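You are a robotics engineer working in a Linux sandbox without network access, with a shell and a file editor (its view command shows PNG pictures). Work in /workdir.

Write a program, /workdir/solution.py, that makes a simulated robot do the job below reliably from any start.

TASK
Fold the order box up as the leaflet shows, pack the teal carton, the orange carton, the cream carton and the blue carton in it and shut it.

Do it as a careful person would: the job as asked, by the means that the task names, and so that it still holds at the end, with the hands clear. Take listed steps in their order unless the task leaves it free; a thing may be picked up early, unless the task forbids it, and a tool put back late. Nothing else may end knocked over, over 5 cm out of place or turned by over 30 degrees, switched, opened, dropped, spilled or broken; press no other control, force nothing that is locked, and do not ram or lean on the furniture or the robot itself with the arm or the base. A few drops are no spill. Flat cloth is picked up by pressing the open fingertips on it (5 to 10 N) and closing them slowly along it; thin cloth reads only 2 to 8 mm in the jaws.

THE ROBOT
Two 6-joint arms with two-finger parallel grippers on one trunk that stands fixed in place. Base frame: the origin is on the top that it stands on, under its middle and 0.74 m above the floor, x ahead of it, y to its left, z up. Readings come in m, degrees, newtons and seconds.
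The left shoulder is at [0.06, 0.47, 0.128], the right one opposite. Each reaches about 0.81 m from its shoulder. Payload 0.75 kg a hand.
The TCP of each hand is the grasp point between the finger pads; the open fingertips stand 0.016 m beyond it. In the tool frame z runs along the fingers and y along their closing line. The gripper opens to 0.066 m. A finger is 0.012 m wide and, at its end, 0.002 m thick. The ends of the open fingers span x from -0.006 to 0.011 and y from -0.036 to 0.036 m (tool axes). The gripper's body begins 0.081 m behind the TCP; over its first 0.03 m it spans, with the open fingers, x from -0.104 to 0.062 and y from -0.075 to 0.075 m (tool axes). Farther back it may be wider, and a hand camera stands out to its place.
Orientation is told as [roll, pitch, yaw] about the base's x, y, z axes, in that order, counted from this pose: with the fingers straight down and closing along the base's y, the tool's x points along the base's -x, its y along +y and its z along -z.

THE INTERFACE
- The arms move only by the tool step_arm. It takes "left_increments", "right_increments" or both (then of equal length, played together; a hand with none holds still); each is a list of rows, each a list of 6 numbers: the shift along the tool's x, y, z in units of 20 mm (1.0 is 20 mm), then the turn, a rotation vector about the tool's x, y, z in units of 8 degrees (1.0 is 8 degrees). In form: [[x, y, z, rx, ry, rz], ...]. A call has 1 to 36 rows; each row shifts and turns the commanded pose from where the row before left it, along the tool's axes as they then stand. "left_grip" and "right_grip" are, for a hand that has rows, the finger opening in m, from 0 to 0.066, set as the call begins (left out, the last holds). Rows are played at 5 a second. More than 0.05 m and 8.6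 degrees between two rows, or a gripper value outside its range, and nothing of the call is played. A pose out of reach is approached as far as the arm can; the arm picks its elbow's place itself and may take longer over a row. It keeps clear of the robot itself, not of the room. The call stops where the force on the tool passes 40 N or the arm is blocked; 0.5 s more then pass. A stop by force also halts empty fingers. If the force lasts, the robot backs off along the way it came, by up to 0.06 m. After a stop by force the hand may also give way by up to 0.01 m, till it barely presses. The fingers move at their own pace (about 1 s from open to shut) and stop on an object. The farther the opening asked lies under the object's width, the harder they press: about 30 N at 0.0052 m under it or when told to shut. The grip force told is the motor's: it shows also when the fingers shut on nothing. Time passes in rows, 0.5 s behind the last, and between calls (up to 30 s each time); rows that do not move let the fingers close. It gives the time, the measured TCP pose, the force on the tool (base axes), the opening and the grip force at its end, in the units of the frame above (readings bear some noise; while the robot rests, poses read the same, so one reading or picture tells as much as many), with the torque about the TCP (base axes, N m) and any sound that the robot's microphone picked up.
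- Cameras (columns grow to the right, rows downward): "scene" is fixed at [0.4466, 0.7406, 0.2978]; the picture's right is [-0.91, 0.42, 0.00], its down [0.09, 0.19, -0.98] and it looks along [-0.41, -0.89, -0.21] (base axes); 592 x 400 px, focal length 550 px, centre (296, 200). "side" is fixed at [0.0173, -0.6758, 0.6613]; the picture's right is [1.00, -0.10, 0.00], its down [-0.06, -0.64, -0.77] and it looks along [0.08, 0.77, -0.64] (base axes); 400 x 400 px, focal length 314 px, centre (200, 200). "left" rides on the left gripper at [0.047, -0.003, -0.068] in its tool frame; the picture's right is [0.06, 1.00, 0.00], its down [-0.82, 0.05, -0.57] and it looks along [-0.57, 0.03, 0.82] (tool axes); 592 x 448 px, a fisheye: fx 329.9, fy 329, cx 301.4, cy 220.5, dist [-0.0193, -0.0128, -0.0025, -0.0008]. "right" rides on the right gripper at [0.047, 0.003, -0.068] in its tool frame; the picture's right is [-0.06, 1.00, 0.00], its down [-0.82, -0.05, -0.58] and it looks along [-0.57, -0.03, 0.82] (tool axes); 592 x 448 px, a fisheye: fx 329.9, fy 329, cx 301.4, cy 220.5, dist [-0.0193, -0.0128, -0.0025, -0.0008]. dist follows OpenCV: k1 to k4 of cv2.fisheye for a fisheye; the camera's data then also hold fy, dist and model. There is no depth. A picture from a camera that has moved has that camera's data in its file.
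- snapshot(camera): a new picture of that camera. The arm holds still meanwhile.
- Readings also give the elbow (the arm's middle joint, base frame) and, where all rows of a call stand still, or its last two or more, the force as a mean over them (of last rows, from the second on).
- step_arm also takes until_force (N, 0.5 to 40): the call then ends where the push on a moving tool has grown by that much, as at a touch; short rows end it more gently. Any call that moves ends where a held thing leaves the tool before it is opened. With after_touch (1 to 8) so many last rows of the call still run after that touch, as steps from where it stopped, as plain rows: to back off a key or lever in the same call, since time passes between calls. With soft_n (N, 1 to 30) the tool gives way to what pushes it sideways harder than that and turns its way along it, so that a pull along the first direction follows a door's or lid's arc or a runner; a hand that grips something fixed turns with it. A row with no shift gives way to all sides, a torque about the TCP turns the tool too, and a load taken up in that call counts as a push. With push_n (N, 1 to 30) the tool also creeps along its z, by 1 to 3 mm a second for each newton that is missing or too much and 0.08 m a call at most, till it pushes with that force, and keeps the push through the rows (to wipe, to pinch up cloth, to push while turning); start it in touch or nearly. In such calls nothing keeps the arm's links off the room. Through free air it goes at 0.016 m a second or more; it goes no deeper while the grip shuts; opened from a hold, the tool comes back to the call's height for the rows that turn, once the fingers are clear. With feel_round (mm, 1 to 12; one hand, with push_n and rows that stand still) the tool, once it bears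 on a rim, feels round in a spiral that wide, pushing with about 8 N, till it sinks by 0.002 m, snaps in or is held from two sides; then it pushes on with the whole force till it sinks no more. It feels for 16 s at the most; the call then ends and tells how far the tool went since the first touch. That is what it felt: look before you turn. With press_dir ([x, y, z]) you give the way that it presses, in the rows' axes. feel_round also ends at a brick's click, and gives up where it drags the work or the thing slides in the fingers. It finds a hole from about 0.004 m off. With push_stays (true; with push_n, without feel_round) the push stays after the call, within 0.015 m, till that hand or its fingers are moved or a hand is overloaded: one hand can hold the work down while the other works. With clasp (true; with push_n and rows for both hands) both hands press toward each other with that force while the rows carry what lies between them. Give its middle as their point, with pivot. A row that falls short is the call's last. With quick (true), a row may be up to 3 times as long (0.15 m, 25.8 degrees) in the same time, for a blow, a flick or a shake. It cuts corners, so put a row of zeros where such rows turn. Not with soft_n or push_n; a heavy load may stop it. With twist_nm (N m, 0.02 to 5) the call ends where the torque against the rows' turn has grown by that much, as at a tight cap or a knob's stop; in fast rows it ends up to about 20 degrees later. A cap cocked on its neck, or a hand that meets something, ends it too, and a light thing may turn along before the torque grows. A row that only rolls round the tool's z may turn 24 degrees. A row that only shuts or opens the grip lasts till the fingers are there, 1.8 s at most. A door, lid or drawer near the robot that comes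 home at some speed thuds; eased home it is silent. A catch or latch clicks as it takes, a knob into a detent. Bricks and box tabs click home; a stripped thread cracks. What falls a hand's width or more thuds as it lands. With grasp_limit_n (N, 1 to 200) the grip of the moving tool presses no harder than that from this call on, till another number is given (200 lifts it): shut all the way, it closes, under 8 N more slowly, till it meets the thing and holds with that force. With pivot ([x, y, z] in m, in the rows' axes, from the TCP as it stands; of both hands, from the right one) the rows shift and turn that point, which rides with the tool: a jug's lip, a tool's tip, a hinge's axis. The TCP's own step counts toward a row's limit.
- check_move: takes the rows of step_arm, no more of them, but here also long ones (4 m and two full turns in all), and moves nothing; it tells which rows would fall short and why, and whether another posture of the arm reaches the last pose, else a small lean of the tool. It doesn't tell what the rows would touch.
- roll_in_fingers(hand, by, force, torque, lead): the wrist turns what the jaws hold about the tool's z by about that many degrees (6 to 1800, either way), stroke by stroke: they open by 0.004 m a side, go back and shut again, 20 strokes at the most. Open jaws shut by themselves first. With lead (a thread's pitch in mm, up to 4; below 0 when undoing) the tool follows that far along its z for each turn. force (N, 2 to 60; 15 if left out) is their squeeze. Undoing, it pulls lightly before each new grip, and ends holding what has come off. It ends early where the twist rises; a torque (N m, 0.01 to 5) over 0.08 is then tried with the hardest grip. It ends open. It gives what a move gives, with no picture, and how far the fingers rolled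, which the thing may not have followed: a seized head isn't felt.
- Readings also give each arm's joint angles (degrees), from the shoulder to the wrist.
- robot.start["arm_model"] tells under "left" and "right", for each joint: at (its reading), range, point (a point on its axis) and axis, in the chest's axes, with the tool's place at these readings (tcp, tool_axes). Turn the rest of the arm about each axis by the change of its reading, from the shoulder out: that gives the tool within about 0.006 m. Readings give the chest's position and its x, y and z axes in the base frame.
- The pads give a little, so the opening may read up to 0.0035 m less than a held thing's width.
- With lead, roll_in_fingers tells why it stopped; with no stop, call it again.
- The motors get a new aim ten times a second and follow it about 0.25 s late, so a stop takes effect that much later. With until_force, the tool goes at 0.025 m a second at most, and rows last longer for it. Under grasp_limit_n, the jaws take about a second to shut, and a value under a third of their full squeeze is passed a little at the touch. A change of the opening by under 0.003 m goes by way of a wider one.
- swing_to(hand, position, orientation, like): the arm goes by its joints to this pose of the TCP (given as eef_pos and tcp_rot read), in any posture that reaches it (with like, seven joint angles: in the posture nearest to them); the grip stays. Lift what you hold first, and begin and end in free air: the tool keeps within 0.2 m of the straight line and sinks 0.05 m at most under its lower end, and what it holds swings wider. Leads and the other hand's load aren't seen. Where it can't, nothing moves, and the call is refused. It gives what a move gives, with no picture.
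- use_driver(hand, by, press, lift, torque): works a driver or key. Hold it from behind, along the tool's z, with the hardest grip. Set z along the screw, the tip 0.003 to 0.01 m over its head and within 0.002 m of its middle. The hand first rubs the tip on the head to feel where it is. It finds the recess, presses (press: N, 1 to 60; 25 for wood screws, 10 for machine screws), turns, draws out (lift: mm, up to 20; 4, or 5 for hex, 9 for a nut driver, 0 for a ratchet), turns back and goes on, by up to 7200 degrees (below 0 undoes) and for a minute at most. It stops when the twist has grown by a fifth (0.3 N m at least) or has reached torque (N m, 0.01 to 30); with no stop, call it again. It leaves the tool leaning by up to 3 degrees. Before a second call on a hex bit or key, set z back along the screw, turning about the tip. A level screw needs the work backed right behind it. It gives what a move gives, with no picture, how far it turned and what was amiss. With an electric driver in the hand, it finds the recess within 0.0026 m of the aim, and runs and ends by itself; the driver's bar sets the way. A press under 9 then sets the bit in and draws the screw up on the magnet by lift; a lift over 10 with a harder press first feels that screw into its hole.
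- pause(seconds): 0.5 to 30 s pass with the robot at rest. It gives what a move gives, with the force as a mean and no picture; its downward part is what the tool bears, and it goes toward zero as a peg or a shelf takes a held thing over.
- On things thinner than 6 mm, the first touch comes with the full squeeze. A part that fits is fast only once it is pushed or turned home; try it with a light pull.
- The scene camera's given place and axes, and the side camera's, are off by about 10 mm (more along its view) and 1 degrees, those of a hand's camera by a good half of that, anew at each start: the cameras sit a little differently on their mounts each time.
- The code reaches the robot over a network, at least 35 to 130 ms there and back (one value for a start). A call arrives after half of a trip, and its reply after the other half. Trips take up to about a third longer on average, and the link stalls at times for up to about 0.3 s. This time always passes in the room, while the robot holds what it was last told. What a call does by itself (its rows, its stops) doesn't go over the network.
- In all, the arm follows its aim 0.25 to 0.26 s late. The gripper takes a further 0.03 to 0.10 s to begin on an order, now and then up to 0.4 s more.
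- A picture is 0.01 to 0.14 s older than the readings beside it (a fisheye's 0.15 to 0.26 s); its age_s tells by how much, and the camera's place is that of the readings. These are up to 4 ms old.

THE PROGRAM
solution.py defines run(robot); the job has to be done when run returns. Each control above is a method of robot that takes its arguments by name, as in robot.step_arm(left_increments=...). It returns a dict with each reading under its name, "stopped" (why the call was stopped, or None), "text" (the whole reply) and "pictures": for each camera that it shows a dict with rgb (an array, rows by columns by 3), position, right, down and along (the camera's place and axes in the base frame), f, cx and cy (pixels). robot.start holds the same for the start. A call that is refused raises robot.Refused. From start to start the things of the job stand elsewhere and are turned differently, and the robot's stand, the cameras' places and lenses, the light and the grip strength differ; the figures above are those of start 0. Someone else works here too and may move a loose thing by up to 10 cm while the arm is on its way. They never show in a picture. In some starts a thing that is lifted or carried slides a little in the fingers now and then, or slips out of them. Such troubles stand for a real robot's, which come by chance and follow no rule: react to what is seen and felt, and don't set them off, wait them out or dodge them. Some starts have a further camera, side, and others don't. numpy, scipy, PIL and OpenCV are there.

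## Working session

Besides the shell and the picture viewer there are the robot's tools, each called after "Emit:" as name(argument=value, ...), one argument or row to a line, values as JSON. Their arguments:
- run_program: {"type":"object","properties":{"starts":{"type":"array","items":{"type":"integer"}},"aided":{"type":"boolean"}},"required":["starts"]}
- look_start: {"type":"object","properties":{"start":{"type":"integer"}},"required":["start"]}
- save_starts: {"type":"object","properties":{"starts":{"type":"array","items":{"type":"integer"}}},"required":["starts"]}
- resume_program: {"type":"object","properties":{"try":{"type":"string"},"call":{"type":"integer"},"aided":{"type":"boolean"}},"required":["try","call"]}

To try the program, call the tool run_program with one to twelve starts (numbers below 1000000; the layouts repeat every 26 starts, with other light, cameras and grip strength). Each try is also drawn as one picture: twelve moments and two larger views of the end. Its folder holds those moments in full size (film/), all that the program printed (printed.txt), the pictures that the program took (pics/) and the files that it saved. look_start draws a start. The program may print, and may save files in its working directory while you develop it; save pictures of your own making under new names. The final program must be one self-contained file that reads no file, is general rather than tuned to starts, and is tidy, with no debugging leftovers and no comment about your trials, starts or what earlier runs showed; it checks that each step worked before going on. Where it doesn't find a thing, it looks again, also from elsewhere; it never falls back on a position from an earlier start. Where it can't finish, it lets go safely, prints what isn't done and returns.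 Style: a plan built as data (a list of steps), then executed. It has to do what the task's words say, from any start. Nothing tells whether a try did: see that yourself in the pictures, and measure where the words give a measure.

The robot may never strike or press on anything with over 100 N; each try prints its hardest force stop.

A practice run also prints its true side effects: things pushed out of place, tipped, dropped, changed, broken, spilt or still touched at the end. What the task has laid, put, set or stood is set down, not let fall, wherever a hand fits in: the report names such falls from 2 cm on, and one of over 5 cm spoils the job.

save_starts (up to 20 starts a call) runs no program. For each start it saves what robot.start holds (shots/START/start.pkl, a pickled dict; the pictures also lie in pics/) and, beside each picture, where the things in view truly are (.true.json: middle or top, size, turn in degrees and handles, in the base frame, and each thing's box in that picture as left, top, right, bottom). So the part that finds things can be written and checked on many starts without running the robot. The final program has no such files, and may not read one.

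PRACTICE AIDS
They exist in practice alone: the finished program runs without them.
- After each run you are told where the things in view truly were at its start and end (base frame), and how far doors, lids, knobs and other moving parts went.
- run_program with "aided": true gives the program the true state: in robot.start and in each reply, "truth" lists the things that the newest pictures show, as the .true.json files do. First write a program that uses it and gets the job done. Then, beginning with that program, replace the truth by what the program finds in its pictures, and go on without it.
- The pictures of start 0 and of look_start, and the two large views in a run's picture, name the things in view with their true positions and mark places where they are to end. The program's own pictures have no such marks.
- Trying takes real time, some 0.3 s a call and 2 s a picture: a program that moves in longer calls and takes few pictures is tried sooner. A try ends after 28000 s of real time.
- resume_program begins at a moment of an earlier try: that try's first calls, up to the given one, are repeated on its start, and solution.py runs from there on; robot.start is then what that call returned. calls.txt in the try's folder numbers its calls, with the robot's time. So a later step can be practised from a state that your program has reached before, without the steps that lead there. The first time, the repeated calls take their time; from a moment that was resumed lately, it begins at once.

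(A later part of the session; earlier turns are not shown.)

```bash
cd /workdir && ls && wc -l dev/*.py && cat solution.py
```

```text
dev
old
pics
runs
shots
solution.py
start0
tmp
    13 dev/cam0.py
    47 dev/coll.py
    11 dev/cover.py
    86 dev/devlib.py
    55 dev/fake.py
    17 dev/hand.py
    25 dev/kin.py
    28 dev/layouts.py
    55 dev/lib0.py
    13 dev/mont.py
   109 dev/p1_base.py
   237 dev/p2_arm.py
    72 dev/p3_box.py
   183 dev/p4_vision.py
   225 dev/p5_room.py
   193 dev/p6_ways.py
   339 dev/p7_job.py
    33 dev/p8_plan.py
    10 dev/plot.py
    17 dev/probe_fit.py
    21 dev/probe_fit2.py
    96 dev/search.py
     7 dev/smap.py
     9 dev/st.py
    36 dev/station.py
    27 dev/survey0.py
    18 dev/tops.py
    75 dev/x_fold.py
  2057 total
import sys; sys.path.insert(0,'/workdir/dev')
import devlib; from devlib import *
def script(j,first=0):
    j.room=room_for('B',dict(centre=[.116,-.192],yaw=-96),.49);plan=make_plan();charts=cached_charts(j,24,plan)
    j.go(plan[first:],charts[first:])
def run(robot):
    j=resume(robot,'018_start24',23)
    for a in j.arms: j.lift(a,.03)
    script(j)
if __name__=='__main__':
    from fake import Dry
    script(Dry(24))
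```

```bash
cd /workdir && cat dev/p1_base.py dev/p2_arm.py dev/p3_box.py
```

```text
import collections
import copy
import itertools

import numpy as np
import cv2
from scipy.ndimage import gaussian_filter, map_coordinates
from scipy.optimize import least_squares
from scipy.spatial import cKDTree
from scipy.spatial.transform import Rotation

HANDS = ("left", "right")
DOWN = np.diag([-1.0, 1.0, -1.0])
UP = np.array([0.0, 0.0, 1.0])
TIP = np.array([0.0038, 0.0, 0.016])  # middle of the fingertips, in the tool frame
OPEN = 0.066


class Trouble(Exception):
    """A step that cannot be finished."""


# ---------------------------------------------------------------- geometry

def turn(axis, angle):
    """Rotation matrix about a unit axis; the angle is in radians."""
    x, y, z = axis
    c, s = np.cos(angle), np.sin(angle)
    d = 1 - c
    return np.array([[c + x * x * d, x * y * d - z * s, x * z * d + y * s],
                     [x * y * d + z * s, c + y * y * d, y * z * d - x * s],
                     [x * z * d - y * s, y * z * d + x * s, c + z * z * d]])


def rot_x(degrees):
    return turn((1, 0, 0), np.radians(degrees))


def rot_y(degrees):
    return turn((0, 1, 0), np.radians(degrees))


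def rot_z(degrees):
    return turn((0, 0, 1), np.radians(degrees))


def exp_rot(vector):
    angle = np.sqrt(vector @ vector)
    return turn(vector / angle, angle) if angle > 1e-12 else np.eye(3)


def log_rot(matrix):
    skew = np.array([matrix[2, 1] - matrix[1, 2], matrix[0, 2] - matrix[2, 0], matrix[1, 0] - matrix[0, 1]]) / 2
    sine, cosine = np.sqrt(skew @ skew), (np.trace(matrix) - 1) / 2
    if cosine < -0.9:
        return Rotation.from_matrix(matrix).as_rotvec()
    return skew * (np.arctan2(sine, cosine) / sine if sine > 1e-12 else 1.0)


def nearest_rotation(matrix):
    u, _, v = np.linalg.svd(matrix)
    return u @ v


def wrap(degrees, period=360.0):
    return (degrees + period / 2) % period - period / 2


def hand_rot(heading, lean=0.0, spin=0.0):
    """Tool axes: the fingers lean from straight down toward the heading, then spin about themselves."""
    return rot_z(heading) @ rot_y(-lean) @ DOWN @ rot_z(spin)


class Pose:
    """A place p with axes R; as the aim of a hand, also the force that the hand is to exert there."""

    def __init__(self, p, R=np.eye(3), push=(0, 0, 0)):
        self.p, self.R, self.push = np.asarray(p, float), R, np.asarray(push, float)

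    def __matmul__(self, other):
        if isinstance(other, Pose):
            return Pose(self.p + self.R @ other.p, self.R @ other.R, self.R @ other.push)
        return np.asarray(other, float) @ self.R.T + self.p

    def inv(self):
        return Pose(-self.R.T @ self.p, self.R.T)

    def shifted(self, by):
        return Pose(self.p + by, self.R, self.push)

    def pressing(self, newtons):
        return Pose(self.p, self.R, -newtons * UP)

    def toward(self, other, part):
        return Pose(self.p + (other.p - self.p) * part, self.R @ exp_rot(log_rot(self.R.T @ other.R) * part),
                    self.push + (other.push - self.push) * part)

    def gap(self, other):
        """Distance in m and angle in degrees."""
        return np.linalg.norm(other.p - self.p), np.degrees(np.linalg.norm(log_rot(self.R.T @ other.R)))

    @property
    def yaw(self):
        return np.degrees(np.arctan2(self.R[1, 0], self.R[0, 0]))


def on_table(x, y, yaw):
    return Pose([x, y, 0.0], rot_z(yaw))


# ---------------------------------------------------------------- arms

JOINTS = [0, 1, 3, 4, 5, 6]  # the third reading is no joint
UPPER_ARM, FOREARM, HAND_LENGTH, CRANK = 0.3059, 0.3, 0.2, np.radians(11.24)


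class Arm:
    """One arm: its chain of joints, where it truly is for given readings, and how it trails its command."""

    def __init__(self, name, start):
        model, chest = start["arm_model"][name], np.array(start["chest position"])
        self.name = name
        self.at = np.radians(np.array(model["at"])[JOINTS])
        self.points = np.array(model["point"])[JOINTS] + chest
        self.axes = np.array(model["axis"])[JOINTS]
        self.axes /= np.linalg.norm(self.axes, axis=1)[:, None]
        self.limits = np.radians(np.array(model["range"])[JOINTS]) + np.radians([2.5, -2.5])
        self.rest = Pose(np.array(model["tcp"]) + chest, nearest_rotation(np.array(model["tool_axes"]).T))
        self.shoulder = self.chain(np.zeros(6))[2][1]
        side = 1 if name == "left" else -1
        self.nominal_mount = Pose([0.047, -0.003 * side, -0.068], rot_z(90 - 3.4 * side) @ rot_x(-35.1))
        self.errors = np.zeros(len(ERROR_SPREAD))
        self.trailing = []
        self.friction, self.bias = FRICTION.copy(), np.zeros(6)
        self.way = np.zeros(6)
        self.read(start)
        self.resync()

    def chain(self, q):
        """Tool pose, joint axes and joint points for joint angles q."""
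        R, t, axes, points = np.eye(3), np.zeros(3), np.empty((6, 3)), np.empty((6, 3))
        for i in range(6):
            axes[i], points[i] = R @ self.axes[i], R @ self.points[i] + t
            R = R @ turn(self.axes[i], q[i] - self.at[i])
            t = points[i] - R @ self.points[i]
        return Pose(t, R) @ self.rest, axes, points

    def weight_torque(self, q):
        """Rough torque of the arm's own weight about each joint."""
        tool, axes, points = self.chain(q)
        masses = [(1.0, (points[1] + points[2]) / 2, 1), (0.8, (points[2] + points[4]) / 2, 3),
                  (0.9, (points[4] + tool.p) / 2 - 0.01 * tool.R[:, 0], 5)]
        torque = np.zeros(6)
        for mass, centre, last in masses:
            lever = centre - points[:last + 1]
            torque[:last + 1] += 9.8 * mass * (lever[:, 0] * axes[:last + 1, 1] - lever[:, 1] * axes[:last + 1, 0])
        return torque

    def deviation(self, torque, way, errors):
        """How far the true joint angles lie from their readings: offset, flex and play."""
        loaded = np.tanh(torque / PLAY_TORQUE)
        return errors[:6] + errors[12:18] * torque + errors[18:24] * (loaded - way * (1 - loaded ** 2))

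    def mount(self, errors=None):
        errors = self.errors if errors is None else errors
        return Pose(self.nominal_mount.p + errors[6:9], exp_rot(errors[9:12]) @ self.nominal_mount.R)

    def true_tool(self, q, way):
        return self.chain(q + self.deviation(self.weight_torque(q), way, self.errors))[0]

    def solve(self, tool, q):
        """Joint angles near q that put the chain's tool at a pose, and what is left over."""
        q = q.copy()
        for _ in range(40):
            now, axes, points = self.chain(q)
            miss = np.r_[tool.p - now.p, 0.2 * log_rot(tool.R @ now.R.T)]
            if np.abs(miss).max() < 2e-6:
                break
            jac = np.vstack([np.cross(axes, now.p - points).T, 0.2 * axes.T])
            step = np.linalg.solve(jac.T @ jac + 1e-6 * np.eye(6), jac.T @ miss)
            q += step * min(1.0, 0.3 / np.abs(step).max())
        return q, np.linalg.norm(miss)

    def joints_for(self, tip, q, way):
        """Readings at which the fingertips truly stand at a pose."""
        off = self.deviation(self.weight_torque(q), way, self.errors)
        true, miss = self.solve(tip @ Pose(-TIP), q + off)
        q = true - self.deviation(self.weight_torque(true), way, self.errors)
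        if miss > 1e-3 or np.any(q < self.limits[:, 0]) or np.any(q > self.limits[:, 1]):
            raise Trouble(f"the {self.name} arm does not reach {np.round(tip.p, 3)} (joints {np.degrees(q).round()})")
        return q

    def postures(self, P, R):
        """Rough joint angles along runs of fingertip places and axes, for the better wrist flip, and their margin in degrees."""
        sign, wrist = self.axes[0, 2], P + R @ (-TIP - [0, 0, HAND_LENGTH]) - self.shoulder
        bend = np.arccos(np.clip(((wrist ** 2).sum(axis=-1) - UPPER_ARM ** 2 - FOREARM ** 2) / (2 * UPPER_ARM * FOREARM), -1, 1))
        lift = (np.arctan2(np.hypot(wrist[..., 0], wrist[..., 1]), wrist[..., 2])
                - np.arctan2(FOREARM * np.sin(bend), UPPER_ARM + FOREARM * np.cos(bend)))
        heading = np.arctan2(wrist[..., 1], wrist[..., 0])
        c, s, C, S = (f(angle)[..., None] for angle in (heading, lift + bend) for f in (np.cos, np.sin))
        outward, y = c * R[..., 0, :] + s * R[..., 1, :], c * R[..., 1, :] - s * R[..., 0, :]
        x, z = C * outward - S * R[..., 2, :], S * outward + C * R[..., 2, :]
        q = np.stack([sign * heading, lift - CRANK, bend + CRANK, sign * np.arctan2(y[..., 2], x[..., 2]),
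                      np.arccos(np.clip(z[..., 2], -1, 1)), sign * np.arctan2(z[..., 1], -z[..., 0])], axis=-1)
        q = wrap(np.array([q, q * [1, 1, 1, 1, -1, 1] + np.pi * np.array([0, 0, 0, 1, 0, 1])]), 2 * np.pi)
        q[..., 1:, :] = q[..., :1, :] + np.cumsum(wrap(np.diff(q, axis=-2), 2 * np.pi), axis=-2)
        margin = np.minimum(q - self.limits[:, 0], self.limits[:, 1] - q).min(axis=-1)
        margin = np.degrees(np.minimum(margin, np.minimum(np.abs(q[..., 4]) - 0.22, bend / 2 - 0.1)).min(axis=-1))
        flipped = np.diff(np.minimum(margin, 25) - np.abs(q[..., 3]).max(axis=-1), axis=0)[0] > 0
        return np.where(flipped[..., None, None], q[1], q[0]), np.where(flipped, margin[1], margin[0])

    def joints_along(self, *tips):
        return self.postures(np.array([tip.p for tip in tips]), np.array([tip.R for tip in tips]))[0]

    def read(self, reply):
        name = self.name
        self.reading = Pose(reply[name + "_eef_pos"],
                            Rotation.from_euler("xyz", reply[name + "_tcp_rot"], degrees=True).as_matrix() @ DOWN)
        self.angles = reply[name + "_joint angles"]
        q = np.radians(np.array(self.angles)[JOINTS])
        self.q = (q + self.solve(self.reading, q)[0]) / 2
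        self.force = np.array(reply[name + "_wrist_force"])
        self.width = reply[name + "_grip_width"]
        self.squeeze = reply[name + "_grasp_force"]

    def resync(self):
        """Takes the measured pose as the commanded one."""
        self.command, self.q_command, self.q_goal = self.reading, self.q.copy(), self.q.copy()
        self.goal = self.tip

    @property
    def tip(self):
        return self.true_tool(self.q, self.way) @ Pose(TIP)

    @property
    def camera(self):
        return self.true_tool(self.q, self.way) @ self.mount()

    def effort(self, tip, q):
        """How far the soft joints have to be led on for the fingertips to exert their push."""
        _, axes, points = self.chain(q)
        return np.cross(axes, tip.p - points) @ tip.push / STIFFNESS

    def commands_for(self, tips):
        """Joint commands that lead the fingertips through poses, ahead by the friction and the sag."""
        q, way, anchor, plan = self.q_goal, self.way, self.q_goal + self.effort(self.goal, self.q_goal), []
        for tip in tips:
            q = self.joints_for(tip, q, way)
            led = q + self.effort(tip, q)
            moved = np.abs(led - anchor) > np.radians(0.12)
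            way, anchor = np.where(moved, np.sign(led - anchor), way), np.where(moved, led, anchor)
            plan.append((tip, q, way, led + self.friction * way - SAG * self.weight_torque(q) + self.bias))
        return plan

    def learn_trailing(self):
        """Refits friction and bias from how far the arm came to rest behind its command in free air."""
        self.trailing.append((self.way.copy(), self.q_command - self.q + SAG * self.weight_torque(self.q)))
        way, behind = (np.array(column) for column in zip(*self.trailing))
        for i in range(6):
            rows = np.vstack([np.c_[way[:, i], np.ones(len(way))], np.diag([2.0, 1.0])])
            self.friction[i], self.bias[i] = np.linalg.lstsq(rows, np.r_[behind[:, i], 2 * FRICTION[i], 0], rcond=None)[0]


FRICTION = np.radians([0.33, 0.48, 0.5, 0.15, 0.15, 0.3])
SAG = np.radians([0.0, 0.08, 0.11, 0.3, 0.0, 0.0])  # per N m
STIFFNESS = np.array([250.0, 250.0, 240.0, 80.0, 80.0, 40.0])  # N m per radian
PLAY_TORQUE = np.array([0.3, 0.3, 0.3, 0.08, 0.1, 0.03])
ERROR_SPREAD = np.r_[np.radians([1.0, 1.0, 1.0, 2.0, 2.0, 2.0]), [0.005] * 3, np.radians([0.7] * 3),
                     np.radians([0.01, 0.08, 0.15, 0.6, 0.5, 0.1]), np.radians([0.2, 0.05, 0.05, 0.3, 0.3, 0.3])]


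class Rig:
    """Both arms, moved through true fingertip poses."""

    def __init__(self, robot):
        self.robot = robot
        self.arms = {name: Arm(name, robot.start) for name in HANDS}

    def take(self, reply):
        for arm in self.arms.values():
            arm.read(reply)
        return reply

    def move(self, paths, grip=None, pace=0.02, swing=6.0, wait=0, **options):
        """Leads each arm in paths through its list of poses, in step."""
        tips = {arm: [] for arm in paths}
        last = {arm: arm.goal for arm in paths}
        for i in range(max(len(path) for path in paths.values())):
            aims = {arm: path[min(i, len(path) - 1)] for arm, path in paths.items()}
            gaps = np.array([[*last[arm].gap(aims[arm]), np.linalg.norm(aims[arm].push - last[arm].push),
                              np.ptp(arm.joints_along(last[arm], aims[arm]), axis=0).max()] for arm in paths])
            count = max(1, int(np.ceil((gaps / [pace, swing, 6.5, 0.18]).max() - 1e-6)))
            for arm in paths:
                tips[arm] += [last[arm].toward(aims[arm], k / count) for k in range(1, count + 1)]
            last = aims
        plans = {arm: arm.commands_for(tips[arm] + [last[arm]] * wait) for arm in paths}
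        for first in range(0, len(next(iter(plans.values()))), 36):
            self.play({arm: plan[first:first + 36] for arm, plan in plans.items()}, grip or {}, options)

    def play(self, plans, grip, options):
        call = dict(options)
        for arm, plan in plans.items():
            rows = []
            for arm.goal, arm.q_goal, arm.way, arm.q_command in plan:
                aim = arm.chain(arm.q_command)[0]
                step = arm.command.inv() @ aim
                rows.append([float(x) for x in np.r_[step.p / 0.02, np.degrees(log_rot(step.R)) / 8]])
                arm.command = aim
            call[arm.name + "_increments"] = rows
            if arm in grip:
                call[arm.name + "_grip"] = float(grip[arm])
        reply = self.take(self.robot.step_arm(**call))
        if reply["stopped"] or "out of reach" in reply["text"]:
            for arm in self.arms.values() if reply["stopped"] else plans:
                arm.resync()
            raise Trouble(f"a move was cut short: {reply['stopped'] or 'out of reach'}")
        for arm in plans:
            if np.abs(arm.q - arm.q_goal).max() > 0.2:
                arm.q_goal = arm.joints_for(arm.goal, arm.q, arm.way)

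    def sync(self, arm):
        """Makes the commanded pose a known one. The arm has to be in free air."""
        aim = arm.chain(arm.q - SAG * arm.weight_torque(arm.q))[0]
        angles = Rotation.from_matrix(aim.R @ DOWN).as_euler("xyz", degrees=True)
        self.take(self.robot.swing_to(hand=arm.name, position=aim.p.tolist(), orientation=angles.tolist(), like=list(arm.angles)))
        arm.resync()
        arm.command = aim

    def swing(self, arm, tip, q):
        """Goes through free air by the joints to a fingertip pose, in the posture nearest to q."""
        q = arm.joints_for(tip, q, arm.way)
        way = np.where(np.abs(q - arm.q) > 0.02, np.sign(q - arm.q), arm.way)
        command = q + arm.friction * way - SAG * arm.weight_torque(q) + arm.bias
        aim = arm.chain(command)[0]
        angles = Rotation.from_matrix(aim.R @ DOWN).as_euler("xyz", degrees=True)
        reply = self.take(self.robot.swing_to(hand=arm.name, position=aim.p.tolist(), orientation=angles.tolist(),
                                              like=np.insert(np.degrees(command), 2, 0).tolist()))
        if reply["stopped"] or np.abs(arm.q - q).max() > 0.2:
            for each in self.arms.values():
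                each.resync()
            raise Trouble(f"the {arm.name} arm did not arrive")
        arm.goal, arm.q_goal, arm.way, arm.command, arm.q_command = tip, q, way, aim, command

    def picture(self, camera):
        return self.robot.snapshot(camera=camera)["pictures"][camera]


# ---------------------------------------------------------------- the box
# Box frame: the origin lies under the middle of the floor, u (x) runs to the box's right, v (y) toward its lid.

CARD = 0.003
HALF_WIDTH, HALF_DEPTH, WALL = 0.0965, 0.0715, 0.048


def mirrored(half):
    return half + [(-u, v) for u, v in half[::-1]]


def make_panels():
    """name: (parent, point on the crease, axis that folds it up, outline counter-clockwise), lying flat, in m."""
    panels = {
        "floor": (None, (0, 0), (1, 0), mirrored([(96.5, -71.5), (96.5, 71.5)])),
        "front": ("floor", (0, -71.5), (-1, 0), mirrored([(97, -119.6), (97, -71.5)])),
        "top": ("front", (0, -119.6), (-1, 0), mirrored([(94.3, -126.6), (94.3, -119.6)])),
        "inner": ("top", (0, -126.6), (-1, 0), mirrored(
            [(37, -172.6), (38, -175.8), (69, -175.8), (70, -172.6), (90.8, -172.6), (94, -126.6)])),
        "back": ("floor", (0, 71.5), (1, 0), mirrored([(96.5, 71.5), (96.5, 119.6)])),
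        "lid": ("back", (0, 119.6), (1, 0), mirrored([(92.2, 119.6), (92.2, 252.7)])),
        "flap": ("lid", (0, 252.7), (1, 0), mirrored([(86.8, 252.7), (75.5, 292.3)])),
    }
    right = {
        "side": ("floor", (96.5, 0), (0, -1), [(96.5, -68.3), (144.5, -68.3), (144.5, 68.3), (96.5, 68.3)]),
        "front ear": ("side", (0, -68.3), (-1, 0),
                      [(99.8, -128.4), (132.5, -128.4), (142.6, -108.3), (142.6, -68.3), (99.8, -68.3)]),
        "back ear": ("side", (0, 68.3), (1, 0),
                     [(99.6, 68.3), (142.6, 68.3), (142.6, 104), (132.4, 123.8), (99.6, 123.8)]),
        "wing": ("lid", (92.2, 0), (0, -1),
                 [(92.2, 126), (100, 127.5), (108, 133), (120, 146), (132, 169.5), (132, 230), (92.2, 245.8)]),
    }
    for name, (parent, point, axis, outline) in right.items():
        for side, sign in (("right ", 1), ("left ", -1)):
            panels[side + name] = (side + parent if parent == "side" else parent, (point[0] * sign, point[1]),
                                   (axis[0], axis[1] * sign), [(u * sign, v) for u, v in outline[::sign]])
    return {name: (parent, np.r_[np.array(point) / 1000, CARD / 2], np.r_[axis, 0.0], np.array(outline) / 1000)
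            for name, (parent, point, axis, outline) in panels.items()}


PANELS = make_panels()
SLOTS = [np.array([(a, -67), (a, -62.7), (b, -62.7), (b, -67)]) / 1000 for a, b in ((35.8, 71.5), (-71.5, -35.8))]


def panel_poses(angles):
    """Where each panel's flat outline goes when the creases stand at these angles (degrees; 0 if left out)."""
    poses = {}
    for name, (parent, point, axis, _) in PANELS.items():
        R = turn(axis, np.radians(angles.get(name, 0.0)))
        poses[name] = (poses[parent] if parent else Pose([0, 0, 0])) @ Pose(point - R @ point, R)
    return poses


def cut_edges():
    """Points along the cut edges: panel number, place on the flat sheet, outward normal."""
    rows = []
    for number, (name, (parent, point, axis, outline)) in enumerate(PANELS.items()):
        creases = [(point, axis)] * bool(parent) + [(p, a) for up, p, a, _ in PANELS.values() if up == name]
        for ring in [outline] + (SLOTS if name == "floor" else []):
            for a, b in zip(ring, np.roll(ring, -1, axis=0)):
                length = np.linalg.norm(b - a)
                along = (b - a) / length
                if any(abs((a - p[:2]) @ [x[1], -x[0]]) + abs((b - p[:2]) @ [x[1], -x[0]]) < 1e-4 for p, x in creases):
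                    continue
                rows += [(number, *(a + along * t), along[1], -along[0]) for t in np.arange(0.003, length - 0.002, 0.003)]
    rows = np.array(rows)
    return rows[:, 0].astype(int), rows[:, 1:3], rows[:, 3:5]


EDGE_PANEL, EDGE_PLACE, EDGE_NORMAL = cut_edges()
```

```bash
cd /workdir && cat dev/p7_job.py dev/p8_plan.py
```

```text
# ---------------------------------------------------------------- the job

class Hands:
    """Travel, holding and the other moves that all steps share."""

    def __init__(self, robot):
        self.rig = Rig(robot)
        self.arms = list(self.rig.arms.values())
        self.box, self.angles, self.room, self.holder = None, dict.fromkeys(PANELS, 0.0), None, None

    def move(self, paths, **options):
        """Leads the arms through poses of the box frame."""
        self.rig.move({arm: [self.box @ pose for pose in path] for arm, path in paths.items()}, **options)

    def pause(self, seconds):
        self.rig.take(self.rig.robot.pause(seconds=seconds))

    def other(self, arm):
        return self.arms[arm is self.arms[0]]

    def choose(self, task):
        return task.choose(self.arms, self.box, self.room)

    @staticmethod
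    def points_of(arm):
        return arm_points(arm, arm.q, arm.tip, arm.width)

    def room_on_way(self, arm, start, end):
        """Least room that an arm has while it swings from some joint angles to others."""
        way = np.linspace(start, end, 3 + int(np.abs(end - start).max() / 0.2 + np.abs(end - start)[:3].max() / 0.06))[1:-1]
        points = np.vstack([arm_points(arm, q, arm.chain(q)[0] @ Pose(TIP), arm.width) for q in way])
        return min(gap_between(points, self.points_of(self.other(arm))) - 0.004, points[:, 2].min(), self.room.gaps(points).min(),
                   *(gaps_to_block(points, *block).min() for block in panel_blocks(self.box, self.angles).values()))

    def find_way(self, arm, tip, q):
        """Stops of a free way to a pose of the base frame: direct, or by places above its ends and nearer to the arm's side."""
        def via(end, seed, height, pull):
            away = (parking_place(arm).p - end.p) * [1, 1, 0]
            pose = end.shifted(UP * height + pull * away / max(np.linalg.norm(away), 0.1))
            return pose, arm.joints_for(pose, seed, arm.way)

        ends = [(arm.tip, arm.q), (tip, q)]
        for height, pull in ((0.05, 0.02), (0.09, 0.07), (0.1, 0.15)):
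            for chosen in ([], ends[1:], ends[:1], ends):
                try:
                    stops = [via(*end, height, pull) for end in chosen] + ends[1:]
                except Trouble:
                    continue
                joints = [arm.q] + [stop[1] for stop in stops]
                if all(self.room_on_way(arm, a, b) > 0.008 for a, b in zip(joints, joints[1:])):
                    return stops
        return None

    def travel(self, arm, tip, q, needs=None):
        """Swings an arm to a pose of the base frame. The other arm makes way for this, and for the points needed afterward."""
        other = self.other(arm)
        stops = self.find_way(arm, tip, q)
        crowded = needs is not None and gap_between(needs, self.points_of(other)) < 0.014
        if (crowded or not stops) and needs is not None and other is not self.holder:
            self.park(other)
            stops = self.find_way(arm, tip, q)
        if not stops:
            raise Trouble(f"the {arm.name} arm finds no free way")
        for stop in stops:
            self.rig.swing(arm, *stop)

    def park(self, arm):
        tip = parking_place(arm)
        if arm.goal.gap(tip)[0] > 0.01:
            self.travel(arm, tip, arm.joints_along(tip)[0])

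    def go_over(self, reach):
        self.travel(reach.arm, self.box @ reach.poses[0], reach.q[0], reach.points)

    def lift(self, arm, by=HOVER, **options):
        here = arm.goal.pressing(0)
        self.rig.move({arm: [here, here.shifted(UP * by)]}, pace=0.03, **options)

    def land(self, arm, path, **options):
        """Comes down gently on the last pose of a path; returns how much higher than that it has come to rest."""
        end = path[-1]
        self.move({arm: path[:-1] + [end.shifted(UP * z) for z in (0.016, 0.008, 0.004, 0.001)] + [end.shifted(UP * -0.002).pressing(1)]},
                  pace=0.015, **options)
        return arm.tip.p[2] - (self.box @ end).p[2]

    def hold_down(self, reach, newtons):
        """Presses the shut fingers on the box; returns their pose."""
        self.go_over(reach)
        pose = reach.poses[1]
        pose = pose.shifted(UP * self.land(reach.arm, [pose], grip={reach.arm: 0.0})).pressing(newtons)
        self.move({reach.arm: [pose]})
        self.holder = reach.arm
        return pose

    def clamp(self, reach, newtons):
        """Grips the front wall and presses it down."""
        arm, pose = reach.arm, reach.poses[1]
        self.go_over(reach)
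        self.move({arm: [reach.poses[0]] * 2 + [pose.shifted(UP * 0.002)]}, grip={arm: 0.03}, pace=0.012)
        self.move({arm: [pose.shifted(UP * 0.002)] * 3 + [pose.shifted(UP * 0.002).pressing(newtons)]}, grip={arm: 0.0})
        self.holder = arm

    def let_go(self):
        """Takes the holding hand off the box."""
        arm, self.holder = self.holder, None
        if arm.width > 0.0008:
            self.rig.move({arm: [arm.goal.pressing(0)] * 2}, grip={arm: 0.03})
        self.lift(arm)


class Job(Hands):

    def bring(self, chart):
        """Moves the box till the hands can get at it for a task."""
        for _ in range(8):
            cell, room = cell_of(self.box), chart.task.room_at(self.arms, self.box, self.room)
            if cramp_cost(room) + chart.later[cell] <= chart.moving[cell] + chart.effort * MOVE_COST:
                return
            self.shift(chart.route(self.box))

    def shift(self, route):
        """Takes the box along stations, as far as one hold on it reaches."""
        print('   shift',np.round(self.box.p[:2]*1e3),round(self.box.yaw),'->',np.round(route[-1].p[:2]*1e3),round(route[-1].yaw),len(route))
        way = [self.box] + route
        for _ in range(2):
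            way[1:-1] = [a.toward(c, 0.5).toward(b, 0.34) for a, b, c in zip(way, way[1:], way[2:])]
        motions = [self.box.inv() @ place for place in way[1:]]
        while True:
            try:
                work, hold = self.choose(moving_task(self.angles, motions[::-2][::-1]))
                break
            except Trouble:
                if len(motions) == 1:
                    raise
                motions = motions[:len(motions) * 2 // 3]
        if hold:
            self.slide((work, hold), motions)
        else:
            self.clamp(work, 0)
            self.move({work.arm: [motion @ work.poses[1].shifted(UP * 0.002) for motion in motions]}, pace=0.018, swing=7)
        self.box = self.box @ motions[-1]
        self.let_go()
        self.look(work.arm)

    def slide(self, reaches, motions):
        """Both hands press on the flat blank and take it along; the one that has farther to go presses harder."""
        ways = [motions[-1] @ reach.poses[1].p - reach.poses[1].p for reach in reaches]
        lengths = np.linalg.norm(ways, axis=1)
        paths = {}
        for reach, way, length in zip(reaches, ways, lengths):
            pose = self.hold_down(reach, 5 + 7 * length / lengths.max())
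            pull = 9 * way / max(length, 0.01) * length / lengths.max()
            paths[reach.arm] = [Pose((motion @ pose).p, (motion @ pose).R, pose.push + pull) for motion in motions]
        self.move(paths, pace=0.012, swing=4)
        self.lift(reaches[0].arm)

    def prise(self, work, squeeze=8.0, goal=30.0, lifting=5.0):
        """Presses a finger pad against a flat panel's edge and lifts it by friction, till the crease gives."""
        arm, length, width = work.arm, work.length, min(work.length - 0.004, 0.055)

        def at(x, z, push=(0, 0), tilt=0.0):
            return work.frame @ rear_finger(x, z, 8 - tilt, work.spin, width, push)

        def finger():
            return (self.box @ work.frame).inv() @ (arm.tip @ [0, -np.sign(work.spin) * arm.width / 2, 0])

        self.land(arm, [at(-length - 0.005, 0.001)], grip={arm: width})
        table, push = finger()[2], 2 * squeeze
        self.move({arm: [at(-length - 0.005 * (1 - k), table, (push * k, -3 - 0.3 * push * k)) for k in (0.25, 0.5, 0.75, 1)]}, pace=0.002)
        o = f'prise z0={table*1e3:.1f} g{arm.squeeze}'
        for _ in range(3):
            if arm.squeeze > squeeze - 1.5:
                break
            push += min(6, 2 * (squeeze - arm.squeeze))
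            self.move({arm: [at(-length, table, (push, -3 - 0.3 * push))]}); o += f' g{arm.squeeze}'
        start, reached = finger()[[0, 2]] + [length, 0], 0.0; o += f' x0={start[0]*1e3:.1f}'
        for angle in range(0, 56, 4):
            force = arc_force(reached + 4, push, lifting * min(1, (reached + 4) / 12))
            self.move({arm: [at(*(start + on_arc(angle, length, 0.0015)), force, min(20, reached + 2))]}, pace=0.003)
            now = np.degrees(np.arcsin(np.clip((finger()[2] - start[1]) / length, 0, 1))); o += f' |{now:.0f} g{arm.squeeze}'
            if arm.squeeze < 2:
                break
            reached = now
            push += np.clip(2 * (squeeze - arm.squeeze), -3, 4)
            if reached > goal:
                break
        x, z = start + on_arc(reached, length, 0.0015)
        self.move({arm: [at(x, z, tilt=min(20, reached)), at(-length - 0.014, z + 0.004), work.poses[0]]}, pace=0.008)
        print(o, f'N{push:.0f}', self.rig.robot.ang())
        return reached

    def prise_up(self, name, work, hold, **style):
        self.hold_down(hold, 20)
        self.go_over(work)
        for attempt in range(9):
            self.look(work.arm)
            if self.angles[name] * work.length > 0.26:
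                return
            if attempt < 8:
                self.prise(work, **style)
        raise Trouble(f"the {name} does not come up")

    @staticmethod
    def scooping(work, x, z, push=(0, 0)):
        return work.frame @ rear_finger(x, z, work.lean, work.spin, 0.055, push, work.skew)

    def carry_over(self, work, top):
        """Gets the rear finger under a prised panel and folds it to an angle."""
        length = work.length
        table = self.land(work.arm, [self.scooping(work, -length - 0.012, 0.035), self.scooping(work, -length - 0.005, 0.0015)],
                          grip={work.arm: 0.055}, swing=7.7)
        report(self.rig, f'land {table*1e3:.1f}', self.box, [work.arm])
        under = [self.scooping(work, x - length, z + table) for x, z in ((-0.004, 0.003), (-0.001, 0.004), (0.002, 0.005), (0.005, 0.006))]
        arc = [(angle, np.interp(angle, [20, 55], [length - 0.006, length - 0.011]), np.interp(angle, [10, 50], [0.005, 0.002]))
               for angle in np.linspace(0.85 / length, top, 16)]
        self.move({work.arm: under + [self.scooping(work, *on_arc(*place), arc_force(place[0], 0, 0.18 / place[1])) for place in arc]},
                  pace=0.012)
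        report(self.rig, 'top', self.box)

    def fold_panel(self, work, hold, name, top, seconds, **style):
        length = work.length
        self.prise_up(name, work, hold, **style)
        self.carry_over(work, top)
        self.pause(seconds)
        back = [on_arc(angle, length - 0.011, 0.002) for angle in np.linspace(top, 55, 6)[1:]]
        self.move({work.arm: [self.scooping(work, *place) for place in back + [(-length, 0.045), (-length, 0.08)]]})
        self.angles[name] = 85
        self.let_go()
        self.look(work.arm)

    def fold_ear(self, work, hold, name, top):
        arm, side = work.arm, PANELS[name][0]
        self.hold_down(hold, 14)
        self.go_over(work)
        self.look(arm)

        def at(angle, upright=88.0):
            return astride(**work.grip, angles={name: angle, side: upright})

        first = at(self.angles[name], self.angles[side])
        self.move({arm: [first.shifted(UP * 0.03), first.shifted(UP * 0.03), first]}, grip={arm: 0.03}, pace=0.01)
        turning = np.linspace(self.angles[name], top, 23)
        self.move({arm: [first] * 3 + [at(angle) for angle in turning]}, grip={arm: 0.001}, swing=7.7)
        report(self.rig, 'ear', self.box)
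        self.pause(2)
        self.move({arm: [at(angle) for angle in np.linspace(top, 86, 12)[1:]]}, swing=7.7)
        self.move({arm: [at(86), at(86), at(86).shifted(UP * 0.045)]}, grip={arm: 0.025}, pace=0.015)
        self.angles[name] = 85
        self.let_go()
        self.look(arm)

    def bend_front(self, work, hold):
        """Raises the front wall halfway and bends its inner wall over."""
        arm = work.arm
        self.prise_up("front", work, hold, goal=24.0, lifting=3.0)
        self.carry_over(work, 50)
        first = inner_wall_fork(work.spin, 50, 0)
        self.move({arm: [first.shifted(first.R[:, 1] * np.sign(work.spin) * 0.026)]}, pace=0.01)
        self.move({arm: [first]}, grip={arm: 0.001}, pace=0.007, wait=1)
        report(self.rig, 'fork', self.box)
        self.move({arm: [inner_wall_fork(work.spin, 50 - 20 * part, work.bend * part) for part in np.linspace(0, 1, 14)[1:]]}, swing=7.7)
        report(self.rig, 'bent', self.box)
        self.pause(4)
        self.move({arm: [inner_wall_fork(work.spin, 30, bend) for bend in np.linspace(work.bend, 52, 8)[1:]]}, swing=7.7)
        last = inner_wall_fork(work.spin, 30, 52)
        self.move({arm: [last, last, last.shifted(-0.06 * last.R[:, 2])]}, grip={arm: 0.04}, pace=0.015)
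        self.angles.update(roll_state(28, 50))
        self.let_go()
        self.look(arm)

    def roll_front(self, work, hold):
        """Pushes the front wall up and squeezes the inner wall into its slots."""
        arm = work.arm
        self.hold_down(hold, 18)
        self.go_over(work)
        self.look(arm)
        self.move({arm: [work.poses[0], work.poses[1]]}, grip={arm: 0.05}, pace=0.012)
        for stage in ROLL:
            self.move({arm: [rolling(work.spin, *stage)]}, grip={arm: stage[3]}, pace=0.007)
            report(self.rig, f'roll {stage}', self.box, [arm])
        home = rolling(work.spin, 90, 180, 0, 0.01)
        self.move({arm: [home] * 3}, grip={arm: 0.0})
        report(self.rig, 'home', self.box)
        self.move({arm: [home, home, home.shifted(UP * 0.07)]}, grip={arm: 0.035}, pace=0.015)
        self.angles.update({**roll_state(90, 180), "left side": 90, "right side": 90})
        self.let_go()
        self.look(arm)

    def raise_lid(self, work, hold):
        """Lifts the lid by its flap, so that the back wall's crease gives."""
        arm = work.arm
        self.hold_down(hold, 18)
        self.go_over(work)
        self.look(arm)

        def at(angle):
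            return astride(**work.grip, angles={"back": angle, "flap": self.angles["flap"]})

        first = at(self.angles["back"])
        self.move({arm: [first.shifted(UP * 0.04)] * 2 + [first]}, grip={arm: 0.03}, pace=0.01)
        self.move({arm: [first] * 3 + [at(angle) for angle in np.linspace(self.angles["back"], work.top, 12)]}, grip={arm: 0.001})
        report(self.rig, 'lid', self.box)
        self.pause(3)
        last = at(work.top / 2)
        self.move({arm: [at(work.top * 0.75), last]}, pace=0.015)
        self.move({arm: [last, last, last.shifted(-0.05 * last.R[:, 2])]}, grip={arm: 0.03}, pace=0.015)
        self.angles["back"] = work.top / 2
        self.let_go()
        self.look(arm)

    def shut(self, work, hold):
        arm = work.arm
        self.clamp(hold, 8)
        self.go_over(work)
        self.look(arm)
        path = np.array(CLOSING)

        def at(stage):
            back, lid, part = (np.interp(stage, range(len(path)), column) for column in path.T)
            return lid_push(back, lid, work.lean * part, work.spin, work.skew)

        self.move({arm: [work.poses[1]]}, grip={arm: 0.0}, pace=0.015)
        for stages in (np.linspace(0, 2, 9), np.linspace(2, 3, 4), np.linspace(3, 4, 4)):
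            self.move({arm: [at(stage) for stage in stages]}, pace=0.012)
            report(self.rig, 'push', self.box)
        self.angles.update(back=90, lid=45)
        out = hold.poses[1].shifted(-0.05 * hold.poses[1].R[:, 2])
        self.move({hold.arm: [hold.poses[1]] * 2 + [out, out.shifted([0, -0.05, 0.01])]}, grip={hold.arm: 0.025})
        self.holder = None
        for stage in np.linspace(4, 6, 9)[1:]:
            self.move({arm: [at(stage)]}, pace=0.006)
            report(self.rig, 'push', self.box, [arm])
        self.move({arm: [at(6).pressing(8)]}); report(self.rig, 'press', self.box, [arm])
        self.pause(5)
        self.lift(arm)
        self.angles.update(lid=90)
        self.look(arm)


# ---------------------------------------------------------------- the plan

Step = collections.namedtuple("Step", "words task action settings result")


def make_plan():
    """The steps: what they are called, how the hands can do them, what they do, and the angles that they leave."""
    plan = [Step(f"fold the {name} up", panel_task, "fold_panel", dict(name=name, top=132, seconds=8), {name: 80})
            for name in ("left side", "right side")]
    plan += [Step(f"turn the {side} {end} ear in", ear_task, "fold_ear", dict(name=f"{side} {end} ear", top=160),
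                  {f"{side} {end} ear": 86, f"{side} side": 86})
             for side, end in (("right", "front"), ("right", "back"), ("left", "back"), ("left", "front"))]
    plan += [Step("bend the front wall up", bend_task, "bend_front", {}, roll_state(28, 50)),
             Step("roll the inner wall into its slots", roll_task, "roll_front", {}, {**roll_state(90, 180), "left side": 90, "right side": 90})]
    plan += [Step(f"fold the {name} up", panel_task, "fold_panel", dict(name=name, top=160, seconds=6, **style), {name: 88})
             for name, style in (("left wing", {}), ("right wing", {}), ("flap", dict(squeeze=10, lifting=8)))]
    plan += [Step("raise the lid", lid_task, "raise_lid", {}, {"back": 22})]
    plan += [Step("shut the lid", shut_task, "shut", {}, {"back": 90, "lid": 90})]
    return plan


def make_charts(plan, angles, arms, room):
    """A chart for each step, worked out from the last one back."""
    befores, charts, later = [], [], np.zeros([len(axis) for axis in STATIONS])
    for step in plan:
        befores.append(angles)
        angles = {**angles, **step.result}
    for step, before in zip(plan[::-1], befores[::-1]):
        charts.insert(0, Chart(step.task(before, **step.settings), before, arms, room, later))
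        later = charts[0].total
    return charts
```

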